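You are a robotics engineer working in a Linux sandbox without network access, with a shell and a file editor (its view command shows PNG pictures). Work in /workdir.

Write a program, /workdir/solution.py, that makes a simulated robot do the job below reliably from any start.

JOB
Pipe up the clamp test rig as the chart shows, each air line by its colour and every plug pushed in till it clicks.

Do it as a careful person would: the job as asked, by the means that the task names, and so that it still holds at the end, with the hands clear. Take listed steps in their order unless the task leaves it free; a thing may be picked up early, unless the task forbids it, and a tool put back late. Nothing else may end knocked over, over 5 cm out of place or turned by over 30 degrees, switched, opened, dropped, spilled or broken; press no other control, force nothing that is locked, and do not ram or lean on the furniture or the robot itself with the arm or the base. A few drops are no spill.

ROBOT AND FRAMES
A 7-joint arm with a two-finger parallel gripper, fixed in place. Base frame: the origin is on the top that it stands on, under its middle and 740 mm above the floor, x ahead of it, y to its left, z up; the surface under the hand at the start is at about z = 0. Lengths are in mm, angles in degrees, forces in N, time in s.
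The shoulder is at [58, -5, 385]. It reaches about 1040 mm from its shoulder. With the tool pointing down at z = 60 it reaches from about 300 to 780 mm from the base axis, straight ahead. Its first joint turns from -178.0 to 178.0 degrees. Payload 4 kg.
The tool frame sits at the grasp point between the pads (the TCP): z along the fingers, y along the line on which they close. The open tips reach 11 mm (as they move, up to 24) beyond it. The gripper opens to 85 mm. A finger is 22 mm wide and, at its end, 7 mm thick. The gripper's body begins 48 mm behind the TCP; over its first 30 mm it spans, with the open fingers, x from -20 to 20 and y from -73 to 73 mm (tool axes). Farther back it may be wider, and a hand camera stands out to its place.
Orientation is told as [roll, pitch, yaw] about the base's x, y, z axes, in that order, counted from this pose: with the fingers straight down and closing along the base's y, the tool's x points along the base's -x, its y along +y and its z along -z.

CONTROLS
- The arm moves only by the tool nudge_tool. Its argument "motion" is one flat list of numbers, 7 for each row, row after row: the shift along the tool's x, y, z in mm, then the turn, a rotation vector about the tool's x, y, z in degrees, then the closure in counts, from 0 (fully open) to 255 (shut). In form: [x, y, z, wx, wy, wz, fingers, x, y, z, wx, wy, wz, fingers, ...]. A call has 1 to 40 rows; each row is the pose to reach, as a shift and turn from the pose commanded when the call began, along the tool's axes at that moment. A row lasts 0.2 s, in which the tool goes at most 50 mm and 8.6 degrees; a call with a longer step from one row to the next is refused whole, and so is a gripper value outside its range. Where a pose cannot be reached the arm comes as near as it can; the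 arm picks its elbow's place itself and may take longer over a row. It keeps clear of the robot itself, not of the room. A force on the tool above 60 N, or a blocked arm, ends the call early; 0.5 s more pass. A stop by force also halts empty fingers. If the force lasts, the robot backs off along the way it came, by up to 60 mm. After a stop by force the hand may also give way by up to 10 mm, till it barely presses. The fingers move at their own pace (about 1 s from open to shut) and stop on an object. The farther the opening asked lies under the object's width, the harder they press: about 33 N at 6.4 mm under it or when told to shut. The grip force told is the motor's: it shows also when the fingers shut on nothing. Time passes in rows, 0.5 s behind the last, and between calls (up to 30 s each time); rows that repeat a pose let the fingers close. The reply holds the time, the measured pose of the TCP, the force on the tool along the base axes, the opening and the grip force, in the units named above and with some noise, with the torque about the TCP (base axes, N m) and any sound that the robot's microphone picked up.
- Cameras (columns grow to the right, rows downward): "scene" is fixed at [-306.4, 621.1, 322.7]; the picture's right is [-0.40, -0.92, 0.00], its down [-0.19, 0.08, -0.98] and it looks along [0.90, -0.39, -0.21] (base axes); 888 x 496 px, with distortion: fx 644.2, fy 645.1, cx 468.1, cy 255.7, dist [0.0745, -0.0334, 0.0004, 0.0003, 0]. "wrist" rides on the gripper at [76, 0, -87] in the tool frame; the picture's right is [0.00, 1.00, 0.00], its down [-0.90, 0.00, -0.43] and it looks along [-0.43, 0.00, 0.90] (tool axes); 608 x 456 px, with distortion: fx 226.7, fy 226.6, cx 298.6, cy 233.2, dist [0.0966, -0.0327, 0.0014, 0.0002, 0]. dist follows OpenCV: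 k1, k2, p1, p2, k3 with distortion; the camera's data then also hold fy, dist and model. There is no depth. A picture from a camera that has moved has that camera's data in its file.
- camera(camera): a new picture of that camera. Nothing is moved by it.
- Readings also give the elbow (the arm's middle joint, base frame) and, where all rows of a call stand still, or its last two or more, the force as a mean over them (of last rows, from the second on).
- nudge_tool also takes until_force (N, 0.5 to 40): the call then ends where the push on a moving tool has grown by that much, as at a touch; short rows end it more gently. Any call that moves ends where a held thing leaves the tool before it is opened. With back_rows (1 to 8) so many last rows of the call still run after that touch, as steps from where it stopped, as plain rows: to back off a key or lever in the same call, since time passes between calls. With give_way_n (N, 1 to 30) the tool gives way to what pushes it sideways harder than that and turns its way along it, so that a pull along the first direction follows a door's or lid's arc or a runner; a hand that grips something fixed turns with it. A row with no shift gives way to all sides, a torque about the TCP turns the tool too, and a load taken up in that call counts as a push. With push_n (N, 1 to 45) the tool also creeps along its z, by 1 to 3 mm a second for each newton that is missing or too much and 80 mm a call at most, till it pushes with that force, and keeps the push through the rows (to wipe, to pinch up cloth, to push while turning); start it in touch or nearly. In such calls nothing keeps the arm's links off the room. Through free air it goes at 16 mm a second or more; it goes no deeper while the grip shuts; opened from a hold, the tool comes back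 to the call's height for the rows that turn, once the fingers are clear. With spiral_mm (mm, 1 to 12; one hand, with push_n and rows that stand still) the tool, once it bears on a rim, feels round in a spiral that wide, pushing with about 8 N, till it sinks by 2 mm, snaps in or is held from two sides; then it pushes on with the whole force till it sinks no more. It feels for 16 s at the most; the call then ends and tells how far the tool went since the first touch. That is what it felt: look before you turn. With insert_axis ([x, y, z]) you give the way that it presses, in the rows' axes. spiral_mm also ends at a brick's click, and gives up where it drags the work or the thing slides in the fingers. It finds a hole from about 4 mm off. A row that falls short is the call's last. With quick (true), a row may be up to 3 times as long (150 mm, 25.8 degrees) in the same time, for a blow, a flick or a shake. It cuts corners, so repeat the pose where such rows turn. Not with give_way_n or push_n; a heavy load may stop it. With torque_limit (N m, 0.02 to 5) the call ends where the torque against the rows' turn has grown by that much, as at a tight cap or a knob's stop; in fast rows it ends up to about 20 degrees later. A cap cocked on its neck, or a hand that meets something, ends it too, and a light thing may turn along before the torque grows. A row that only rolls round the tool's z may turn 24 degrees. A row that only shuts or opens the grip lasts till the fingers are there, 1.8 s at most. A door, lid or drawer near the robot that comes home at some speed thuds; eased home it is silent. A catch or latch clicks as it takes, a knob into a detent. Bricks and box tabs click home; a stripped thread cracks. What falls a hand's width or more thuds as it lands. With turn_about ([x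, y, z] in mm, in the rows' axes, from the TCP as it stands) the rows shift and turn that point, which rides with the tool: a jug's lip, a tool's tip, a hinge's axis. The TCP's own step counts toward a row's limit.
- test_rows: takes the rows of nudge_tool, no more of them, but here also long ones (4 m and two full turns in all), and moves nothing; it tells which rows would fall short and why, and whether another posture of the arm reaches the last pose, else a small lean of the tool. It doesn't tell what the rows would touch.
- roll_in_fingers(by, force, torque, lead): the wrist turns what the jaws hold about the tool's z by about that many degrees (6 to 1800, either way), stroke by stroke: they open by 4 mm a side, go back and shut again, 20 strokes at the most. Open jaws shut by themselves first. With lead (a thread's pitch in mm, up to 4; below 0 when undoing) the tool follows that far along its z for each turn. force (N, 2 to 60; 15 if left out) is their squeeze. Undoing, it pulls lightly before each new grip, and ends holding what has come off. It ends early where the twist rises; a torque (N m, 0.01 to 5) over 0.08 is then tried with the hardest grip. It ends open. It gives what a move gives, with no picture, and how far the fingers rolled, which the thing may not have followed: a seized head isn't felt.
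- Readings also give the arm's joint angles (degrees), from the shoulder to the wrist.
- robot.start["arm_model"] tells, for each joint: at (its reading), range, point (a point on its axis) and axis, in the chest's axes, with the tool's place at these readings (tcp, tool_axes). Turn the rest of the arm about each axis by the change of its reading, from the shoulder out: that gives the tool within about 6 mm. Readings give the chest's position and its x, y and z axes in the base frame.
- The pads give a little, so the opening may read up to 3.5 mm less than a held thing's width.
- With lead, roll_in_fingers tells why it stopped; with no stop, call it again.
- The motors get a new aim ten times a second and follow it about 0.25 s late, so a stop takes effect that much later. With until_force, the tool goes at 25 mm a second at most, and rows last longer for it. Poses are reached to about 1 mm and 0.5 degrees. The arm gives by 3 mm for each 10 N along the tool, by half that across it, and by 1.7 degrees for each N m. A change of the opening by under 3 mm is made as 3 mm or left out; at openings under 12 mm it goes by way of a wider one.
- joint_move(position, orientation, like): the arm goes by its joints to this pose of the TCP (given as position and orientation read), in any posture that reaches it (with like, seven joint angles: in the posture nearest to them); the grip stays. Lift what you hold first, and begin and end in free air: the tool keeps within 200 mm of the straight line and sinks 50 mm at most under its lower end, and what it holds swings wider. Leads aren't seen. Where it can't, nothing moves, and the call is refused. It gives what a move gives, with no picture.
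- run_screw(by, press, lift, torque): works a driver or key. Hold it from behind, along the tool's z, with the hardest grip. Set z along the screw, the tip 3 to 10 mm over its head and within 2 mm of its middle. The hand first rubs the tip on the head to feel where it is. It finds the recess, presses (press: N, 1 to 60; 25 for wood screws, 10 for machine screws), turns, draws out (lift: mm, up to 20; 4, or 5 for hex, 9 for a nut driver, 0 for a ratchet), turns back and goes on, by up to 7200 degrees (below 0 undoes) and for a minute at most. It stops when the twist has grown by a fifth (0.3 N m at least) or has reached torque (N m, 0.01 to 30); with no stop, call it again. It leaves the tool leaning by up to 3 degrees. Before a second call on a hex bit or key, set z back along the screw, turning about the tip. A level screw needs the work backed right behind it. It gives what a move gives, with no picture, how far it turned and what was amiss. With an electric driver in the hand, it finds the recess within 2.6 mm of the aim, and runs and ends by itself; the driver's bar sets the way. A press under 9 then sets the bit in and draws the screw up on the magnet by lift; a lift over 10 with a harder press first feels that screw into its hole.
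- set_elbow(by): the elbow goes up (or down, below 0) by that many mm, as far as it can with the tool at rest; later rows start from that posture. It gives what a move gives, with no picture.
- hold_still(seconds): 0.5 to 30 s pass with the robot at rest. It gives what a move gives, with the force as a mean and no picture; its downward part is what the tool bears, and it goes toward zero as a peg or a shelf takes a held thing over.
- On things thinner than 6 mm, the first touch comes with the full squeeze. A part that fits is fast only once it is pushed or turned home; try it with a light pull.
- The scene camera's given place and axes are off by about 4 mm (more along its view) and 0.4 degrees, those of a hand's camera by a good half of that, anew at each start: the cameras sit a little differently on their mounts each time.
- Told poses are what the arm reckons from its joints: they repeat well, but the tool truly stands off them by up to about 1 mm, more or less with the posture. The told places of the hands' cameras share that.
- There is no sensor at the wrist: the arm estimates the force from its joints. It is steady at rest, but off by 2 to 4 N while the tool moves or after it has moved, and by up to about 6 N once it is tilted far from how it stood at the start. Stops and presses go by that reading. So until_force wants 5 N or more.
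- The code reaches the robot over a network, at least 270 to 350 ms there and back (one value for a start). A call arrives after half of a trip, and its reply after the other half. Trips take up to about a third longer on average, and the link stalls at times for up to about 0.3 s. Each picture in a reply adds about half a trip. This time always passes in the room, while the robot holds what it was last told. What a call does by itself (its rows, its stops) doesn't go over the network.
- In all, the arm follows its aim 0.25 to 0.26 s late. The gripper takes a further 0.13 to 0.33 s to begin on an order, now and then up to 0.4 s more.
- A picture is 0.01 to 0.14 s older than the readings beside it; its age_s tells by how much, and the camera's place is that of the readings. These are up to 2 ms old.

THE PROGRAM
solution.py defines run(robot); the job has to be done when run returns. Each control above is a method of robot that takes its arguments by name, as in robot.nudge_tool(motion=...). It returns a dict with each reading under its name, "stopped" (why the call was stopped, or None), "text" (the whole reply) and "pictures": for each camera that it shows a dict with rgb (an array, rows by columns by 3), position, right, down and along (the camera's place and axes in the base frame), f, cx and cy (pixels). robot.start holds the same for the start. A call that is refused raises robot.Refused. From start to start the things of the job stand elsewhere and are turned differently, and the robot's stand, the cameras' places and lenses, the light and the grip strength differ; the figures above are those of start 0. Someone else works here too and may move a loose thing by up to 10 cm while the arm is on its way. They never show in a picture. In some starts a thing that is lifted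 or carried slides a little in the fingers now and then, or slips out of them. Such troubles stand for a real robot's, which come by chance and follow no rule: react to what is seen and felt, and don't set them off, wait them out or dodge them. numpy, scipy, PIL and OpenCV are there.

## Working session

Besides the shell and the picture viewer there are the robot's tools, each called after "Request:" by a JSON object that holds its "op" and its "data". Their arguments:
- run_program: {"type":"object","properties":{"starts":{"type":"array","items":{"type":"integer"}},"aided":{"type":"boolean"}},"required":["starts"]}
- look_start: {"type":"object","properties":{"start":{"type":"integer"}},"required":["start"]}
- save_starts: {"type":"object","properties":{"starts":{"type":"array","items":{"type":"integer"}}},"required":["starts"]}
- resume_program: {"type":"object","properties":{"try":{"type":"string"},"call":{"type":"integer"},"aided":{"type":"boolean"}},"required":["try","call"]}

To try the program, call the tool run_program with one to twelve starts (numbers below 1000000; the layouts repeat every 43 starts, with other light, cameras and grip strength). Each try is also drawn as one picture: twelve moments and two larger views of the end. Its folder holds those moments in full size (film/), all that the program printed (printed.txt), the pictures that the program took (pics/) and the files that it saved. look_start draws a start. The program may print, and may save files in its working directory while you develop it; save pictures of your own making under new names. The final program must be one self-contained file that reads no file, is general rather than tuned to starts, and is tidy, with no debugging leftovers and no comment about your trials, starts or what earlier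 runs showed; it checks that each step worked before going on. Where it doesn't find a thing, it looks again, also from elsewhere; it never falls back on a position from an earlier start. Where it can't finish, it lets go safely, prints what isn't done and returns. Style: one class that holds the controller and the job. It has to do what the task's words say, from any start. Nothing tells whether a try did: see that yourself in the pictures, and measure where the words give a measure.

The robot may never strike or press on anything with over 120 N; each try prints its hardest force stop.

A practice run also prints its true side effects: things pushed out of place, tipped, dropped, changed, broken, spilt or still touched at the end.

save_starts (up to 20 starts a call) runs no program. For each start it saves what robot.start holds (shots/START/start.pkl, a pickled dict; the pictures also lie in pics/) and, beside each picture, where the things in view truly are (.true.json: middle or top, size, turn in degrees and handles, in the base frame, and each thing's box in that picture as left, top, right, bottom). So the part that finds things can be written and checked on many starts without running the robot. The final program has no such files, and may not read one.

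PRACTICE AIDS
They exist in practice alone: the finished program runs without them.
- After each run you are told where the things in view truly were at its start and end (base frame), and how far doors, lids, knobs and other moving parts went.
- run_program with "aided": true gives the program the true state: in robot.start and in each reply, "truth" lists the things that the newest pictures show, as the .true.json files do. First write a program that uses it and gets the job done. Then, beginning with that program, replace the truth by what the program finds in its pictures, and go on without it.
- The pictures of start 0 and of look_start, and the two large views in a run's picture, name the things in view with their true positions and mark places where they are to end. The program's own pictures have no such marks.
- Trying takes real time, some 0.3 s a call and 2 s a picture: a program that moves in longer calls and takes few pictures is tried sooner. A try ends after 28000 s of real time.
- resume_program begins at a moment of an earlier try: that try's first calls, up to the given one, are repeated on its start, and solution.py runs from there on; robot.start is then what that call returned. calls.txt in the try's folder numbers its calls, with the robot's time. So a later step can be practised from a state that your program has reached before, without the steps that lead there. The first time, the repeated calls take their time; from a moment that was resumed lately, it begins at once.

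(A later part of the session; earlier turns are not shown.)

View /workdir/view/scene_a.png

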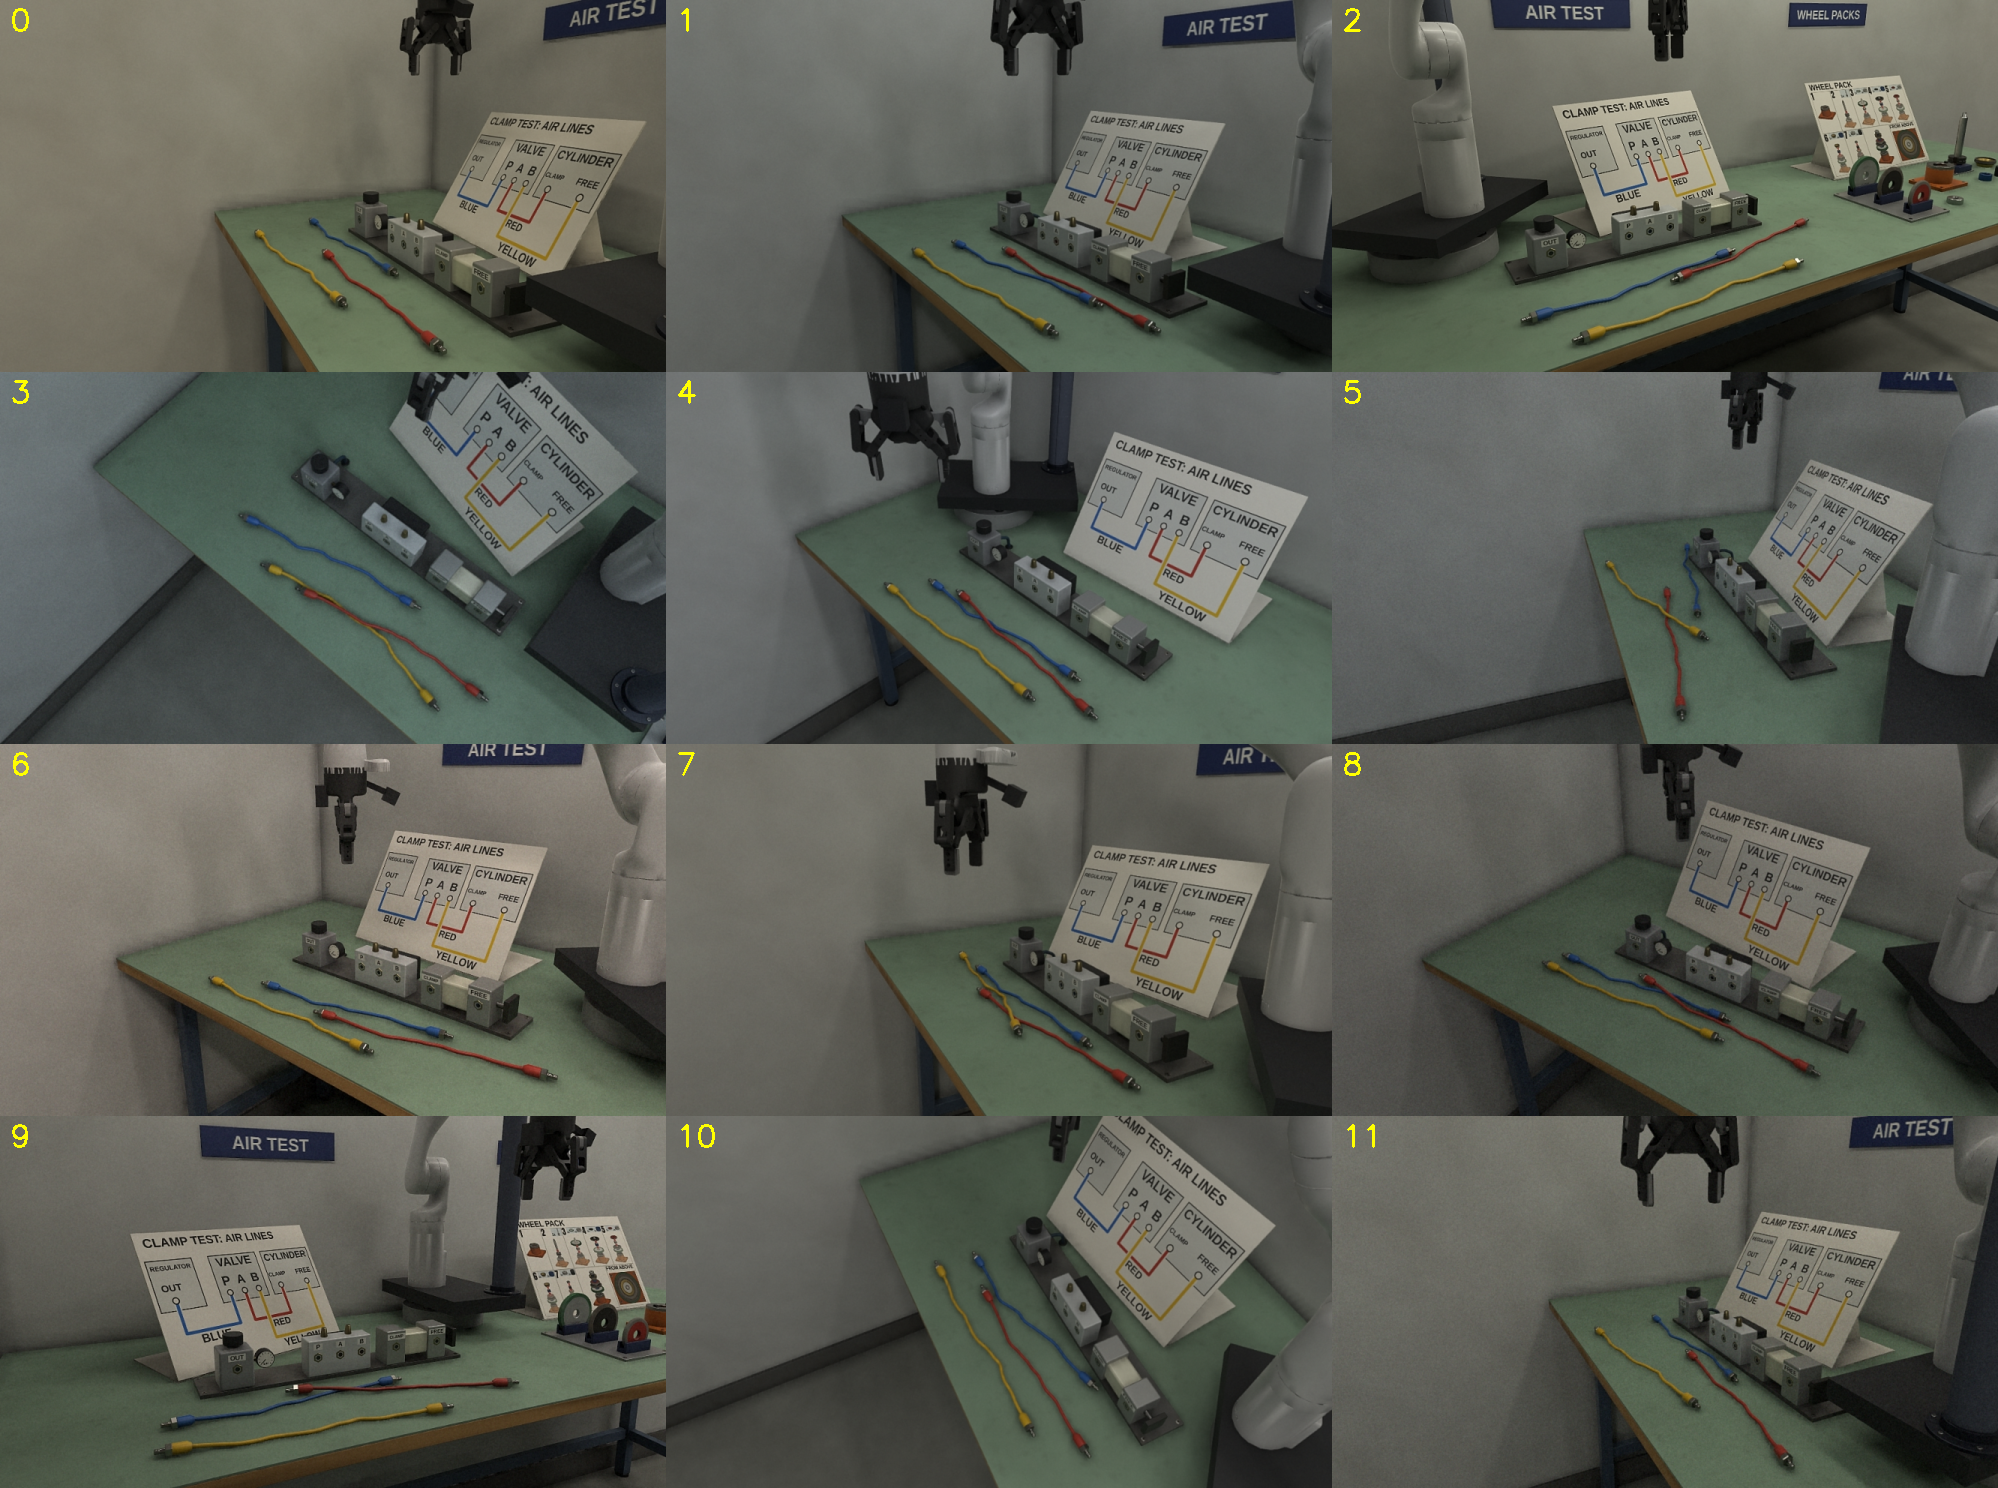

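View /workdir/view/scene_b.png

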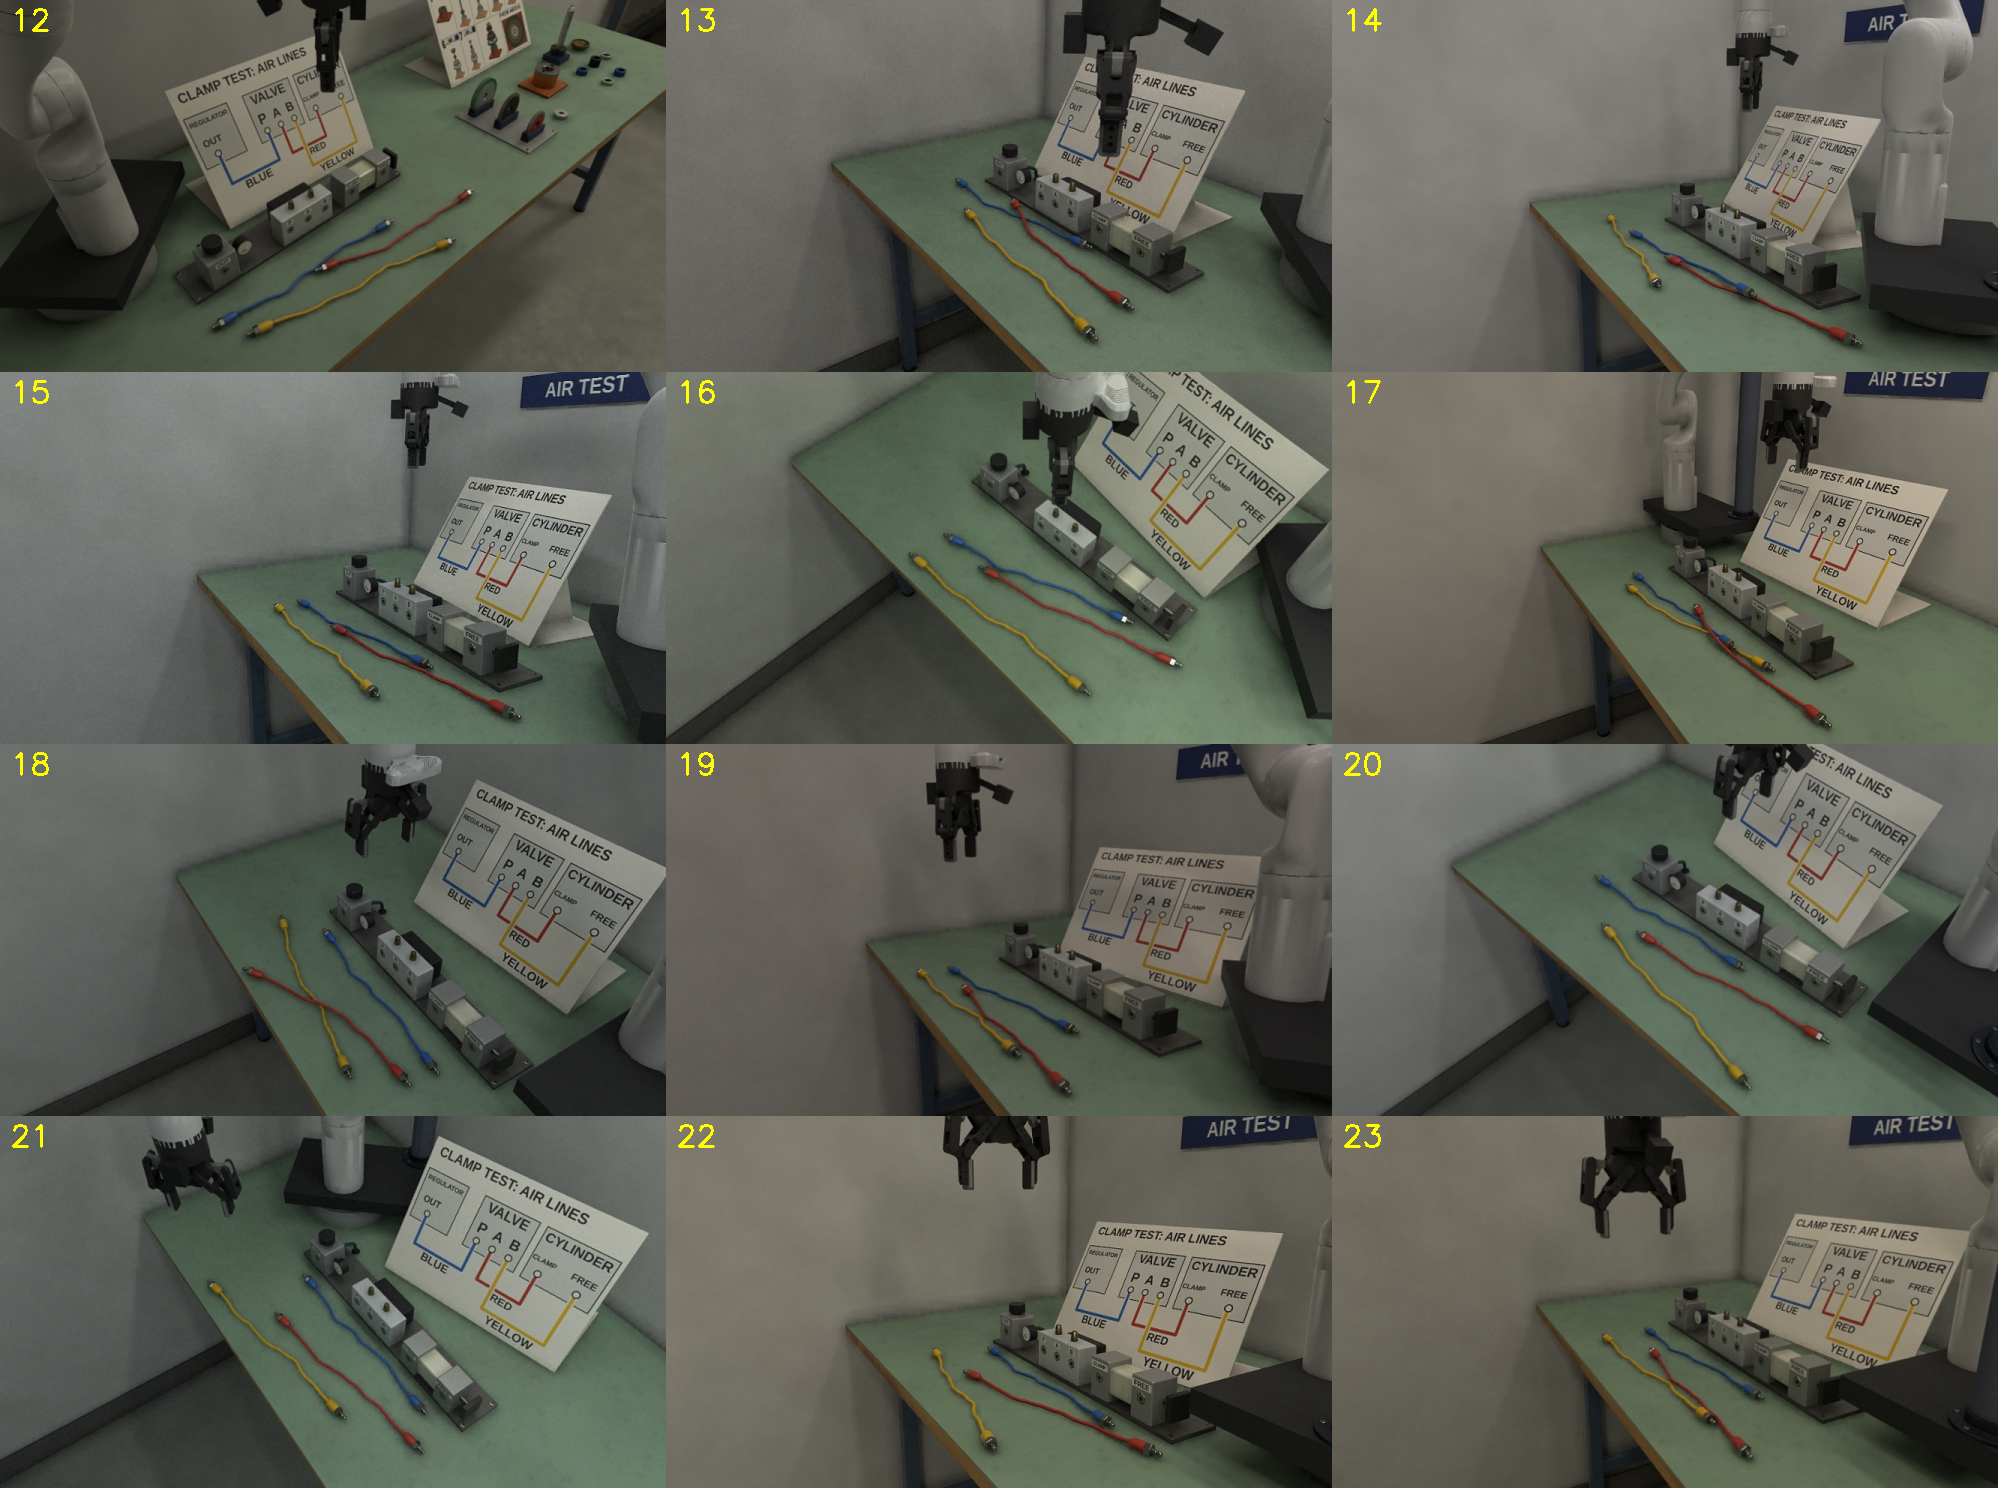

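View /workdir/view/scene_c.png

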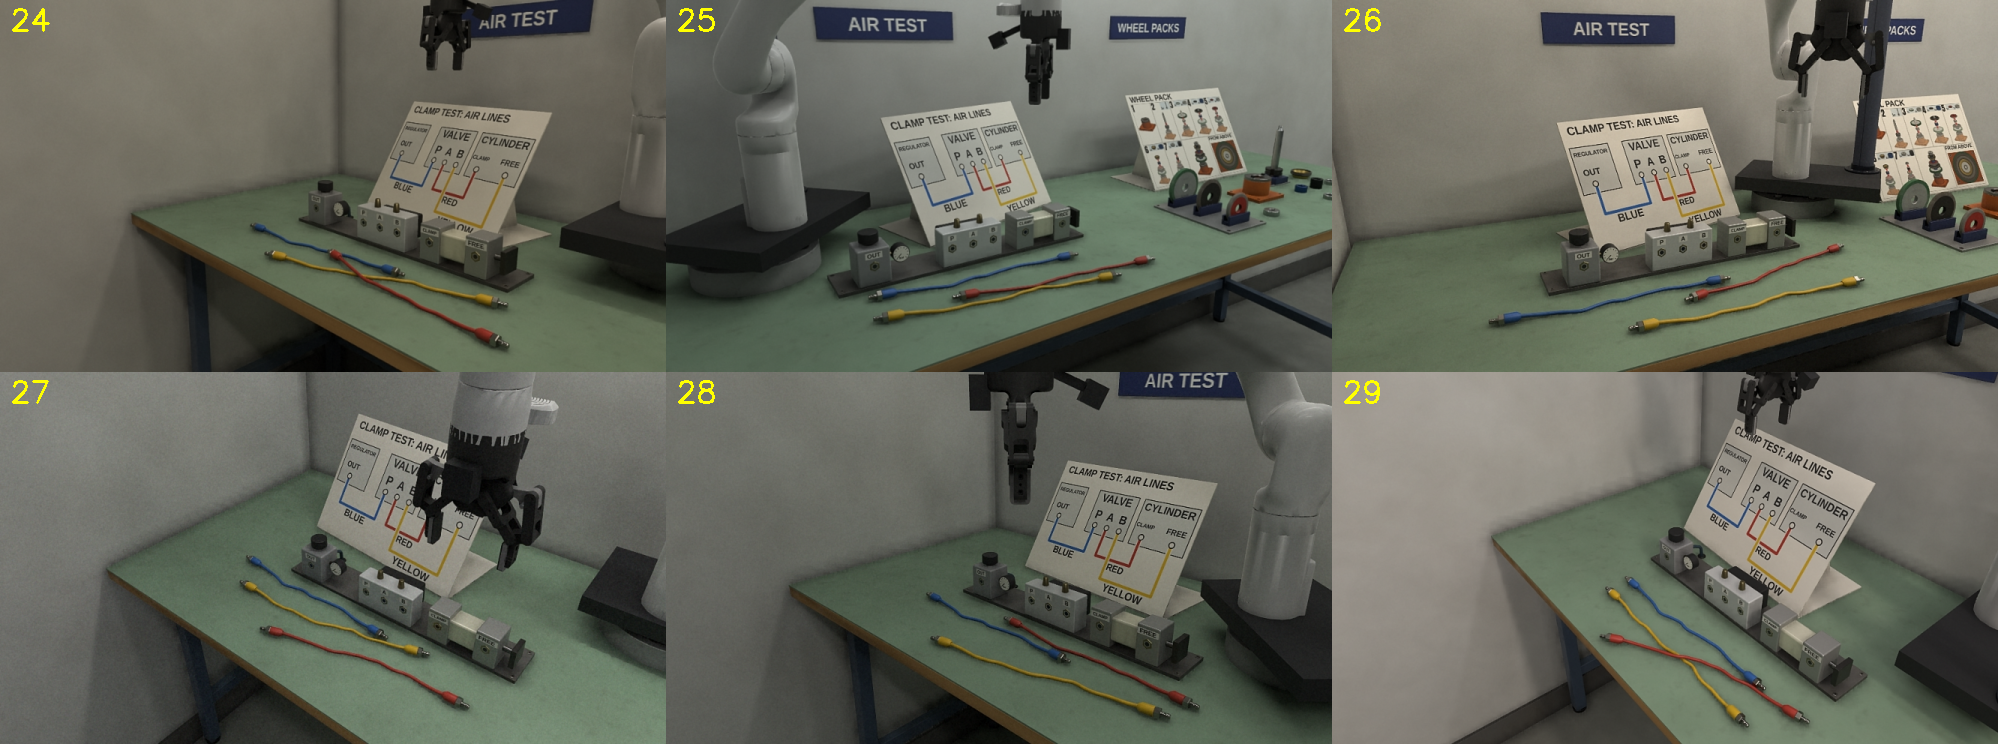

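View /workdir/view/wrist_a.png

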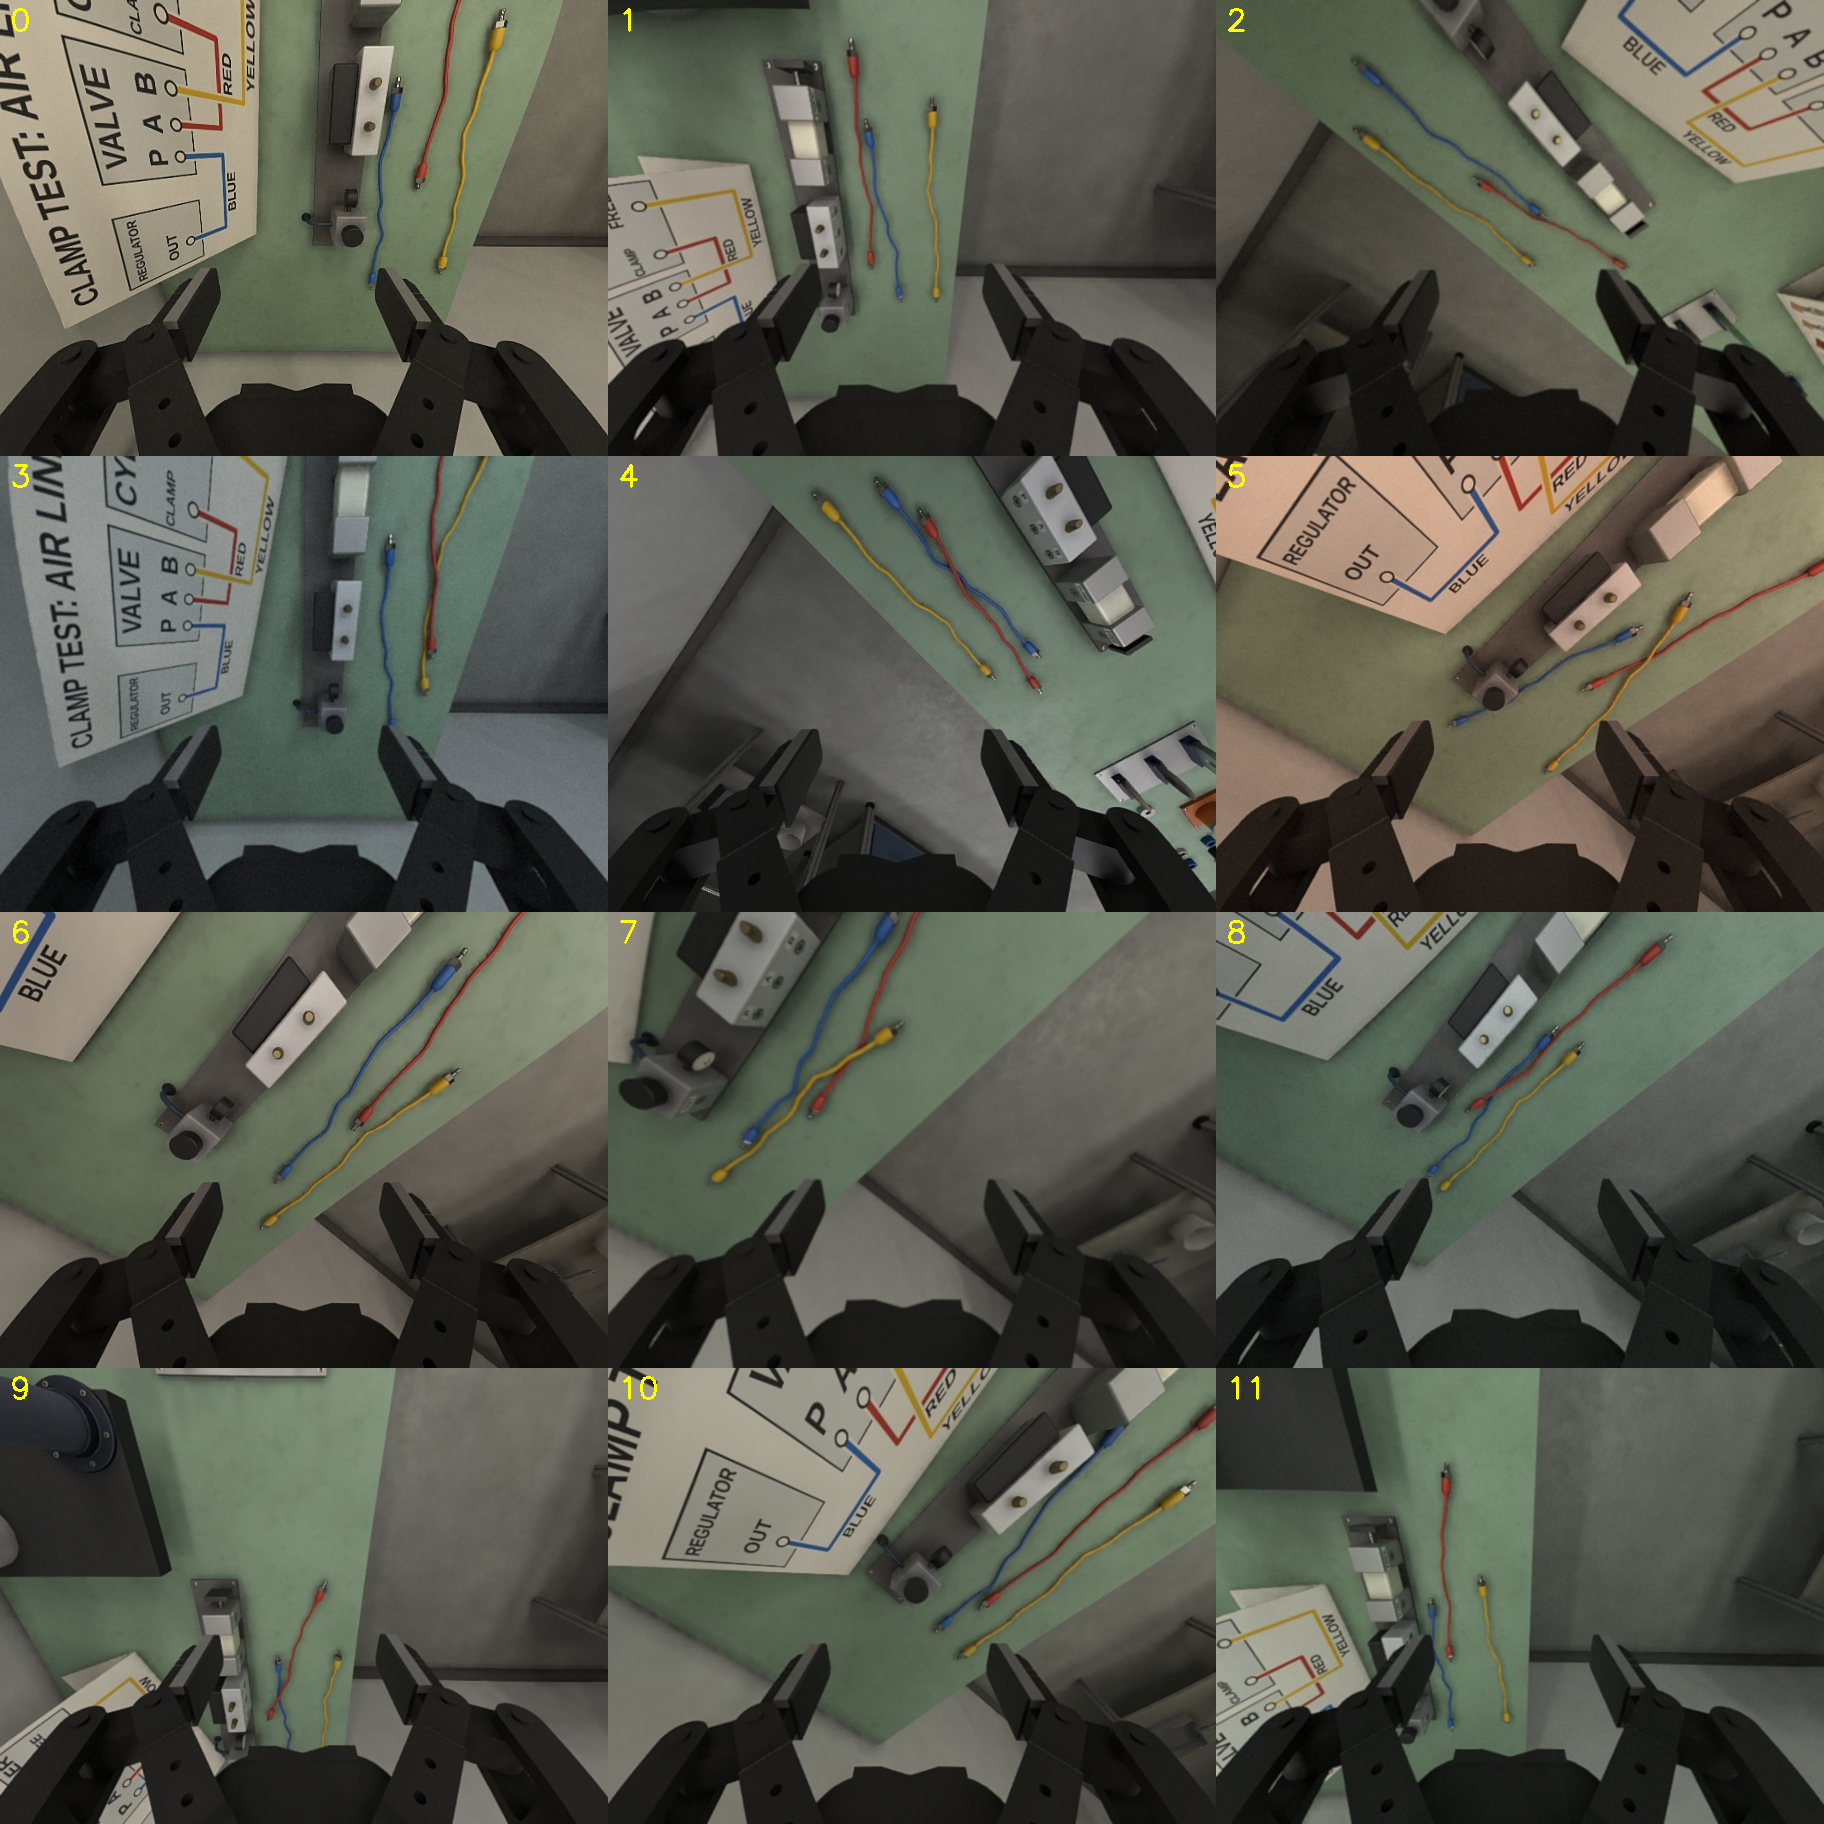

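```bash
cd /workdir; python3 - <<'EOF'
import pickle, numpy as np, cv2
from PIL import Image
def load(s): return pickle.load(open(f'shots/{s}/start.pkl','rb'))
a=load(9)['pictures']['scene']['rgb'][260:470,190:720]
b=load(26)['pictures']['scene']['rgb'][260:470,190:720]
im=np.vstack([a,b]); im=cv2.resize(im,None,fx=3,fy=3,interpolation=cv2.INTER_CUBIC)
im=np.clip(im.astype(float)*1.5,0,255).astype(np.uint8)
Image.fromarray(im).save('view/z.png')
EOF
```

```text
(no output)
```

View /workdir/view/z.png

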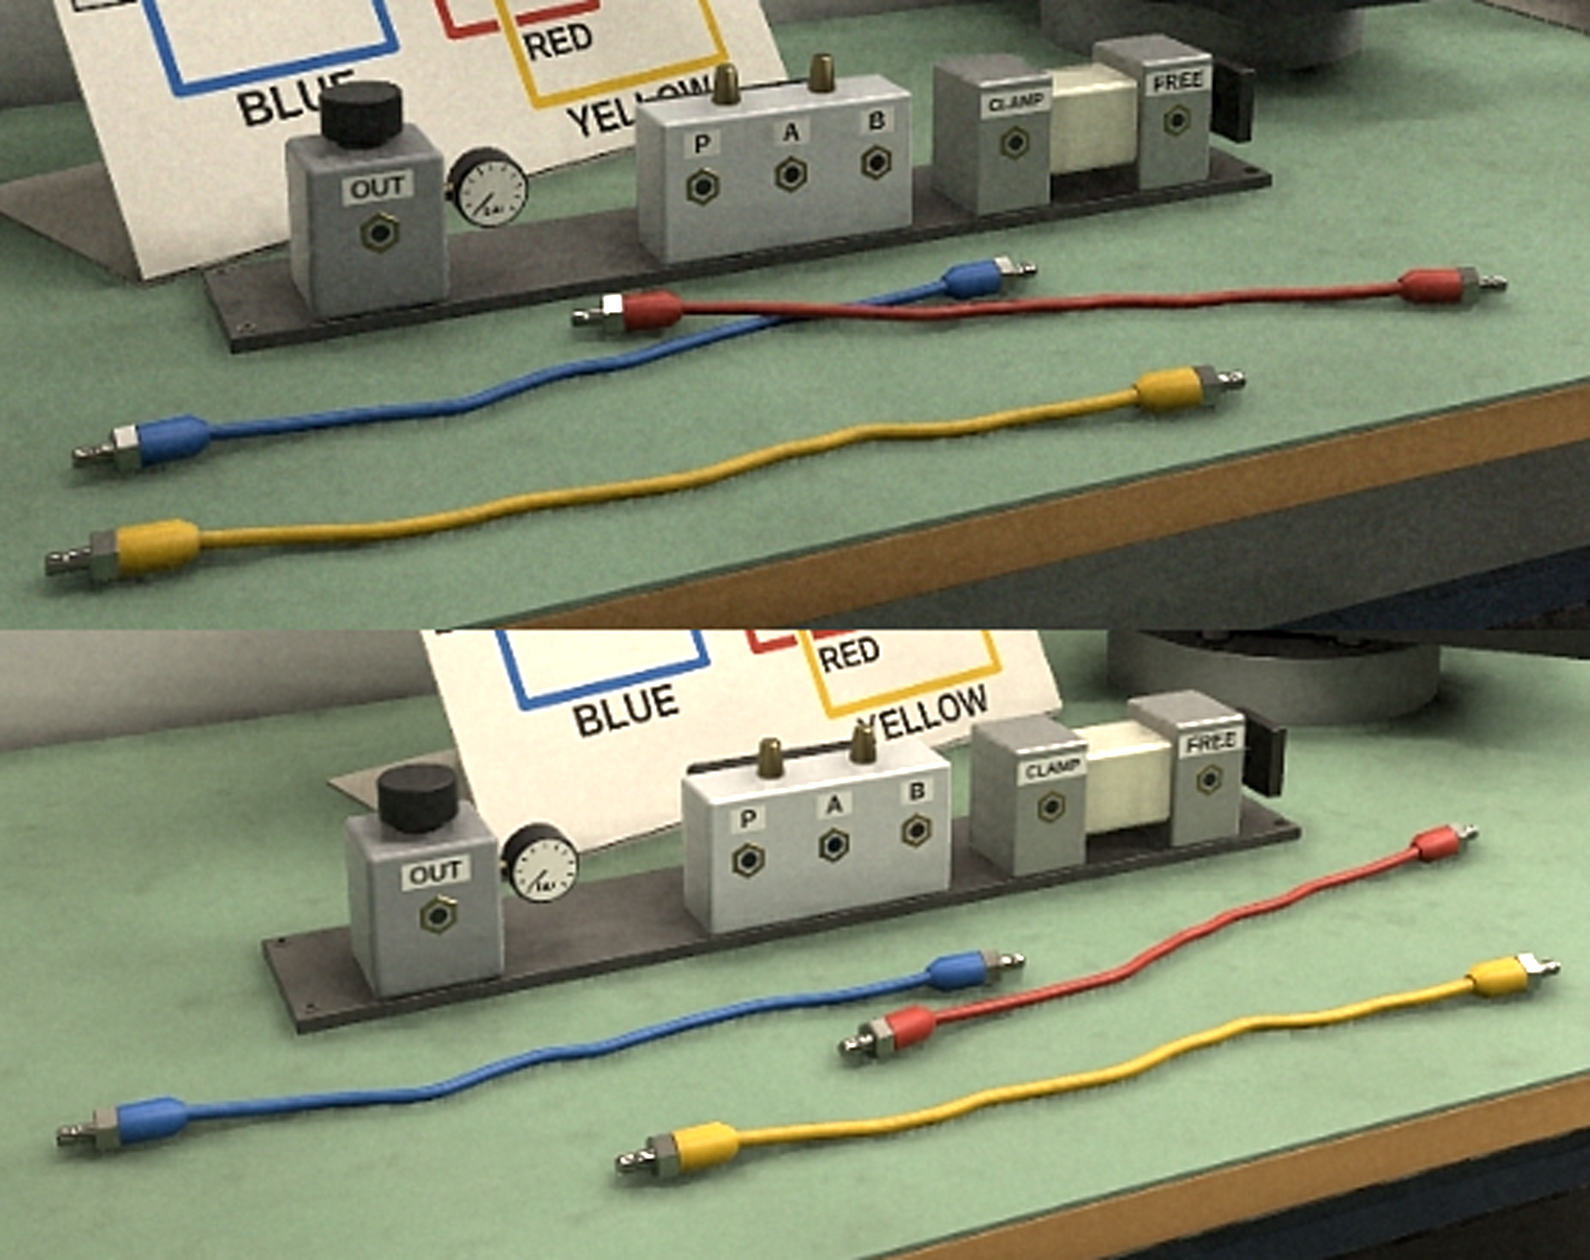

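```bash
cd /workdir; python3 - <<'EOF'
import json,pickle
for s in range(30):
    t=json.load(open(f'/workdir/shots/{s}/pics/000_scene.true.json'))['things']
    print(s,[(x['centre'][2],x.get('tilt')) for x in t if 'plug' in x['name']], [x['foot_top_z'] for x in t if 'chart' in x['name']])
EOF
cat > base.py <<'EOF'
import numpy as np, cv2
from scipy.spatial.transform import Rotation as Rot

DOWN = np.diag([-1.0, 1.0, -1.0])
Z = np.array([0, 0, 1.0])

def unit(v):
    v = np.asarray(v, float)
    return v / np.linalg.norm(v)

def hand(back, lean=0.0):
    """tool axes: x (camera side) along horizontal `back`, leaning back by lean degrees"""
    x = unit([back[0], back[1], 0]); z = -Z; y = np.cross(z, x)
    a = np.radians(lean)
    return np.column_stack([x*np.cos(a) + z*np.sin(a), y, z*np.cos(a) - x*np.sin(a)])

class Base:
    def __init__(self, robot):
        self.robot = robot
        self.grip = 0
        self.take(robot.start)
    def take(self, r):
        self.r = r
        self.p = np.array(r['position'], float)
        self.R = Rot.from_euler('xyz', r['orientation'], degrees=True).as_matrix() @ DOWN
        return r
    def rows(self, p, R, grip, step=45, turn=8):
        d = self.R.T @ (np.asarray(p, float) - self.p)
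        w = Rot.from_matrix(self.R.T @ R).as_rotvec(degrees=True)
        n = int(max(1, np.ceil(np.linalg.norm(d)/step), np.ceil(np.linalg.norm(w)/turn)))
        return [list(d*k/n)+list(w*k/n)+[grip] for k in range(1, n+1)]
    def move(self, p, R=None, grip=None, step=45, turn=8, hold=0, **kw):
        R = self.R if R is None else R
        if grip is not None: self.grip = grip
        rows = self.rows(p, R, self.grip, step, turn)
        rows += [rows[-1]]*hold
        r = self.take(self.robot.nudge_tool(motion=[float(v) for row in rows for v in row], **kw))
        print('MOVE', np.round(p,1), kw, '|', r['text'].replace('\n','; '), list(r.get('pictures',{})))
        return r
EOF
cat base.py > solution.py; cat >> solution.py <<'EOF'

def run(robot):
    import time
    b = Base(robot)
    print(robot.start.keys())
    t=time.time()
    b.move([520, 300, 340], hand([-1,0.02]))
    print(b.r.keys())
    b.move([520, 300, 300], hand([0,1]))
    r=robot.camera(camera='wrist'); print(r['text'], r.keys())
    for x in (680, 500, 330):
        b.move([x, 260, 130], hand([0,1], 20))
        robot.camera(camera='wrist')
    for x in (330, 500, 680):
        b.move([x, 240, 70], hand([0,1], 0))
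        robot.camera(camera='wrist')
    robot.camera(camera='scene')
    b.move([552, 308, 150], hand([0,1]))
    b.move([545, 308, 100], hand([-1,0.01]), grip=150)
    robot.camera(camera='wrist')
    b.move([545, 308, 35])
    robot.camera(camera='wrist')
    b.move([545, 308, 0], until_force=6, step=5)
    robot.camera(camera='wrist')
    print(robot.test_rows(motion=[0,0,-100,0,0,0,0, 0,0,-100,0,0,90,0,  0,0,-100,0,0,-90,0, -400,0,-100,0,0,0,0]))
    b.move(b.p+[0,0,100])
    print(time.time()-t)
EOF
```

```text
0 [(8.0, 90), (8.0, 90), (8.0, 90), (8.0, 90), (8.0, 90), (8.0, 90)] [[0.0, 265.0]]
1 [(8.0, 90), (8.0, 90), (8.0, 90), (8.0, 90), (8.0, 90), (8.0, 90)] []
2 [(8.0, 90), (8.0, 90), (8.0, 90), (8.0, 90), (8.0, 90), (8.0, 90)] [[0.0, 265.0]]
3 [(8.0, 90), (8.0, 90), (8.0, 87), (8.0, 90), (8.0, 90), (8.0, 90)] [[0.0, 265.0]]
4 [(8.0, 90), (8.0, 90), (8.0, 86), (8.0, 90), (8.0, 90), (8.0, 90)] []
5 [(8.0, 90), (8.0, 90), (8.0, 90), (8.0, 90), (8.0, 90), (8.0, 87)] [[0.0, 265.0]]
6 [(8.0, 90), (8.0, 90), (8.0, 90), (8.0, 90), (8.0, 90), (8.0, 90)] [[0.0, 265.0]]
7 [(8.0, 90), (8.0, 90), (8.0, 90), (8.0, 90), (8.0, 90), (8.0, 86)] []
8 [(8.0, 90), (8.0, 90), (8.0, 86), (8.0, 90), (8.0, 90), (8.0, 90)] [[0.0, 265.0]]
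9 [(8.0, 90), (8.0, 90), (8.0, 86), (8.0, 90), (8.0, 90), (8.0, 90)] []
10 [(8.0, 90), (8.0, 90), (8.0, 90), (8.0, 90), (8.0, 90), (8.0, 90)] [[0.0, 265.0]]
11 [(8.0, 90), (8.0, 90), (8.0, 90), (8.0, 90), (8.0, 90), (8.0, 90)] []
12 [(8.0, 90), (8.0, 90), (8.0, 90), (8.0, 90), (8.0, 90), (8.0, 90)] [[0.0, 265.0]]
13 [(8.0, 90), (8.0, 90), (8.0, 86), (8.0, 90), (8.0, 90), (8.0, 90)] []
14 [(8.0, 90), (14.0, 91), (8.0, 90), (8.0, 90), (8.0, 90), (8.0, 90)] [[0.0, 265.0]]
15 [(8.0, 90), (8.0, 90), (8.0, 90), (8.0, 90), (8.0, 90), (8.0, 90)] [[0.0, 265.0]]
16 [(8.0, 90), (8.0, 90), (8.0, 90), (8.0, 90), (8.0, 90), (8.0, 90)] [[0.0, 265.0]]
17 [(8.0, 90), (14.0, 92), (8.0, 88), (8.0, 88), (8.0, 90), (8.0, 90)] [[0.0, 265.0]]
18 [(8.0, 90), (8.0, 90), (8.0, 90), (8.0, 90), (8.0, 90), (8.0, 90)] [[0.0, 265.0]]
19 [(8.0, 90), (8.0, 90), (8.0, 90), (8.0, 90), (8.0, 90), (8.0, 90)] []
20 [(8.0, 90), (8.0, 90), (8.0, 90), (8.0, 90), (8.0, 90), (8.0, 90)] [[0.0, 265.0]]
21 [(8.0, 90), (8.0, 90), (8.0, 90), (8.0, 90), (8.0, 90), (8.0, 90)] []
22 [(8.0, 90), (8.0, 90), (8.0, 90), (8.0, 90), (8.0, 90), (8.0, 90)] []
23 [(8.0, 90), (8.0, 90), (8.0, 90), (8.0, 90), (8.0, 90), (8.0, 90)] []
24 [(8.0, 90), (8.0, 90), (8.0, 87), (8.0, 90), (8.0, 90), (8.0, 90)] [[0.0, 265.0]]
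25 [(8.0, 90), (8.0, 90), (8.0, 90), (8.0, 90), (8.0, 90), (8.0, 90)] [[0.0, 265.0]]
26 [(8.0, 90), (8.0, 90), (8.0, 90), (8.0, 90), (8.0, 90), (8.0, 90)] []
27 [(8.0, 90), (8.0, 90), (8.0, 90), (8.0, 90), (8.0, 90), (8.0, 90)] []
28 [(8.0, 90), (8.0, 90), (8.0, 90), (8.0, 90), (8.0, 90), (8.0, 90)] []
29 [(8.0, 90), (8.0, 90), (8.0, 89), (8.0, 90), (8.0, 90), (8.0, 90)] [[0.0, 265.0]]
```

Request:
{"op": "run_program", "data": {"starts": [0], "aided": true}}

```text
start 0: the program ran to its end; ended at 32 s after 25 calls; force stops 0; side effects: none; picture: runs/004_start0/film.png
truly, at the start (base frame, mm): blue air line middle [608.0, 245.0, 4.0]; blue air plug middle [795.0, 253.0, 8.0], turned -88.0 degrees; blue air plug middle [421.0, 237.0, 8.0], turned -88.0 degrees; red air line middle [365.0, 306.0, 4.0]; red air plug middle [552.0, 308.0, 8.0], turned -90.0 degrees; red air plug middle [178.0, 305.0, 8.0], turned -90.0 degrees; yellow air line middle [546.0, 382.0, 4.0]; yellow air plug middle [748.0, 398.0, 8.0], turned -86.0 degrees; yellow air plug middle [345.0, 366.0, 8.0], turned -86.0 degrees; piping chart middle [454.0, -87.0, 133.0], turned 174.0 degrees
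truly, at the end (base frame, mm): blue air line middle [608.0, 245.0, 4.0]; blue air plug middle [795.0, 253.0, 8.0], turned -88.0 degrees; blue air plug middle [421.0, 237.0, 8.0], turned -88.0 degrees; red air line middle [365.0, 306.0, 4.0]; red air plug middle [552.0, 308.0, 8.0], turned -90.0 degrees; red air plug middle [178.0, 305.0, 8.0], turned -90.0 degrees; yellow air line middle [546.0, 382.0, 4.0]; yellow air plug middle [748.0, 398.0, 8.0], turned -86.0 degrees; yellow air plug middle [345.0, 366.0, 8.0], turned -86.0 degrees; piping chart middle [454.0, -87.0, 133.0], turned 174.0 degrees
 in row 4: the force on the tool changed by as much as was asked; the commanded pose now lies on the row's line, as far along as the tool got []
{'stopped': None, 'text': 'would fall short: row 3, 4 (row 3: joint 7 at its end (1 is at the shoulder); short by 0.0 mm and 17.0 degrees; no clear posture reaches the last pose from here)', 'would fall short': 'row 3, 4 (row 3: joint 7 at its end (1 is at the shoulder); short by 0.0 mm and 17.0 degrees; no clear posture reaches the last pose from here)', 'truth': [{'name': 'blue air line', 'centre': [608.0, 245.0, 4.0], 'corners': [[773.0, 252.0, 8.0], [443.0, 238.0, 8.0], [443.0, 238.0, 8.0], [773.0, 252.0, 8.0]], 'top_z': 8.0}, {'name': 'blue air plug', 'centre': [795.0, 253.0, 8.0], 'size': [18.0, 15.0, 48.0], 'yaw': -88.0, 'tilt': 90, 'foot_top_z': [-4.0, 19.0]}, {'name': 'blue air plug', 'centre': [421.0, 237.0, 8.0], 'size': [18.0, 15.0, 48.0], 'yaw': -88.0, 'tilt': 90, 'foot_top_z': [-4.0, 19.0]}, {'name': 'red air line', 'centre': [365.0, 306.0, 4.0], 'corners': [[530.0, 307.0, 8.0], [200.0, 305.0, 8.0], [200.0, 305.0, 8.0], [530.0, 307.0, 8.0]], 'top_z': 8.0}, {'name': 'red air plug', 'centre': [552.0, 308.0, 8.0], 'size':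 [18.0, 15.0, 48.0], 'yaw': -90.0, 'tilt': 90, 'foot_top_z': [-4.0, 19.0]}, {'name': 'red air plug', 'centre': [178.0, 305.0, 8.0], 'size': [18.0, 15.0, 48.0], 'yaw': -90.0, 'tilt': 90, 'foot_top_z': [-4.0, 19.0]}, {'name': 'yellow air line', 'centre': [546.0, 382.0, 4.0], 'corners': [[726.0, 396.0, 8.0], [367.0, 368.0, 8.0], [367.0, 368.0, 8.0], [726.0, 396.0, 8.0]], 'top_z': 8.0}, {'name': 'yellow air plug', 'centre': [748.0, 398.0, 8.0], 'size': [18.0, 15.0, 48.0], 'yaw': -86.0, 'tilt': 90, 'foot_top_z': [-4.0, 19.0]}, {'name': 'yellow air plug', 'centre': [345.0, 366.0, 8.0], 'size': [18.0, 15.0, 48.0], 'yaw': -86.0, 'tilt': 90, 'foot_top_z': [-4.0, 19.0]}, {'name': 'piping chart', 'centre': [454.0, -87.0, 133.0], 'size': [420.0, 193.0, 265.0], 'yaw': 174.0, 'tilt': 0, 'foot_top_z': [0.0, 265.0]}], 'pictures': {}}
MOVE [545.3 307.7 123.3] {} | time: 31.8; position: [545.5, 307.5, 123.2]; orientation: [-0.1, 0.2, -0.6]; ft_force: [-0.1, -1.8, -1.0]; ft_torque: [0.21, 0.01, 0.0]; gripper_width: 35.6; gripper_force: 0.0; joint angles: [7.9, 65.2, -52.4, 76.2, 53.1, 64.2, 112.7]; elbow: [437.2, 44.0, 566.0]; joints allow a turn about the tool's z of: [360.0, -70.0]; chest position: [-0.1, 0.2, 384.9]; chest axes: [[1.0, 0.0, 0.0], [0.0, 1.0, 0.0], [0.0, 0.0, 1.0]] []
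28.162283658981323
```

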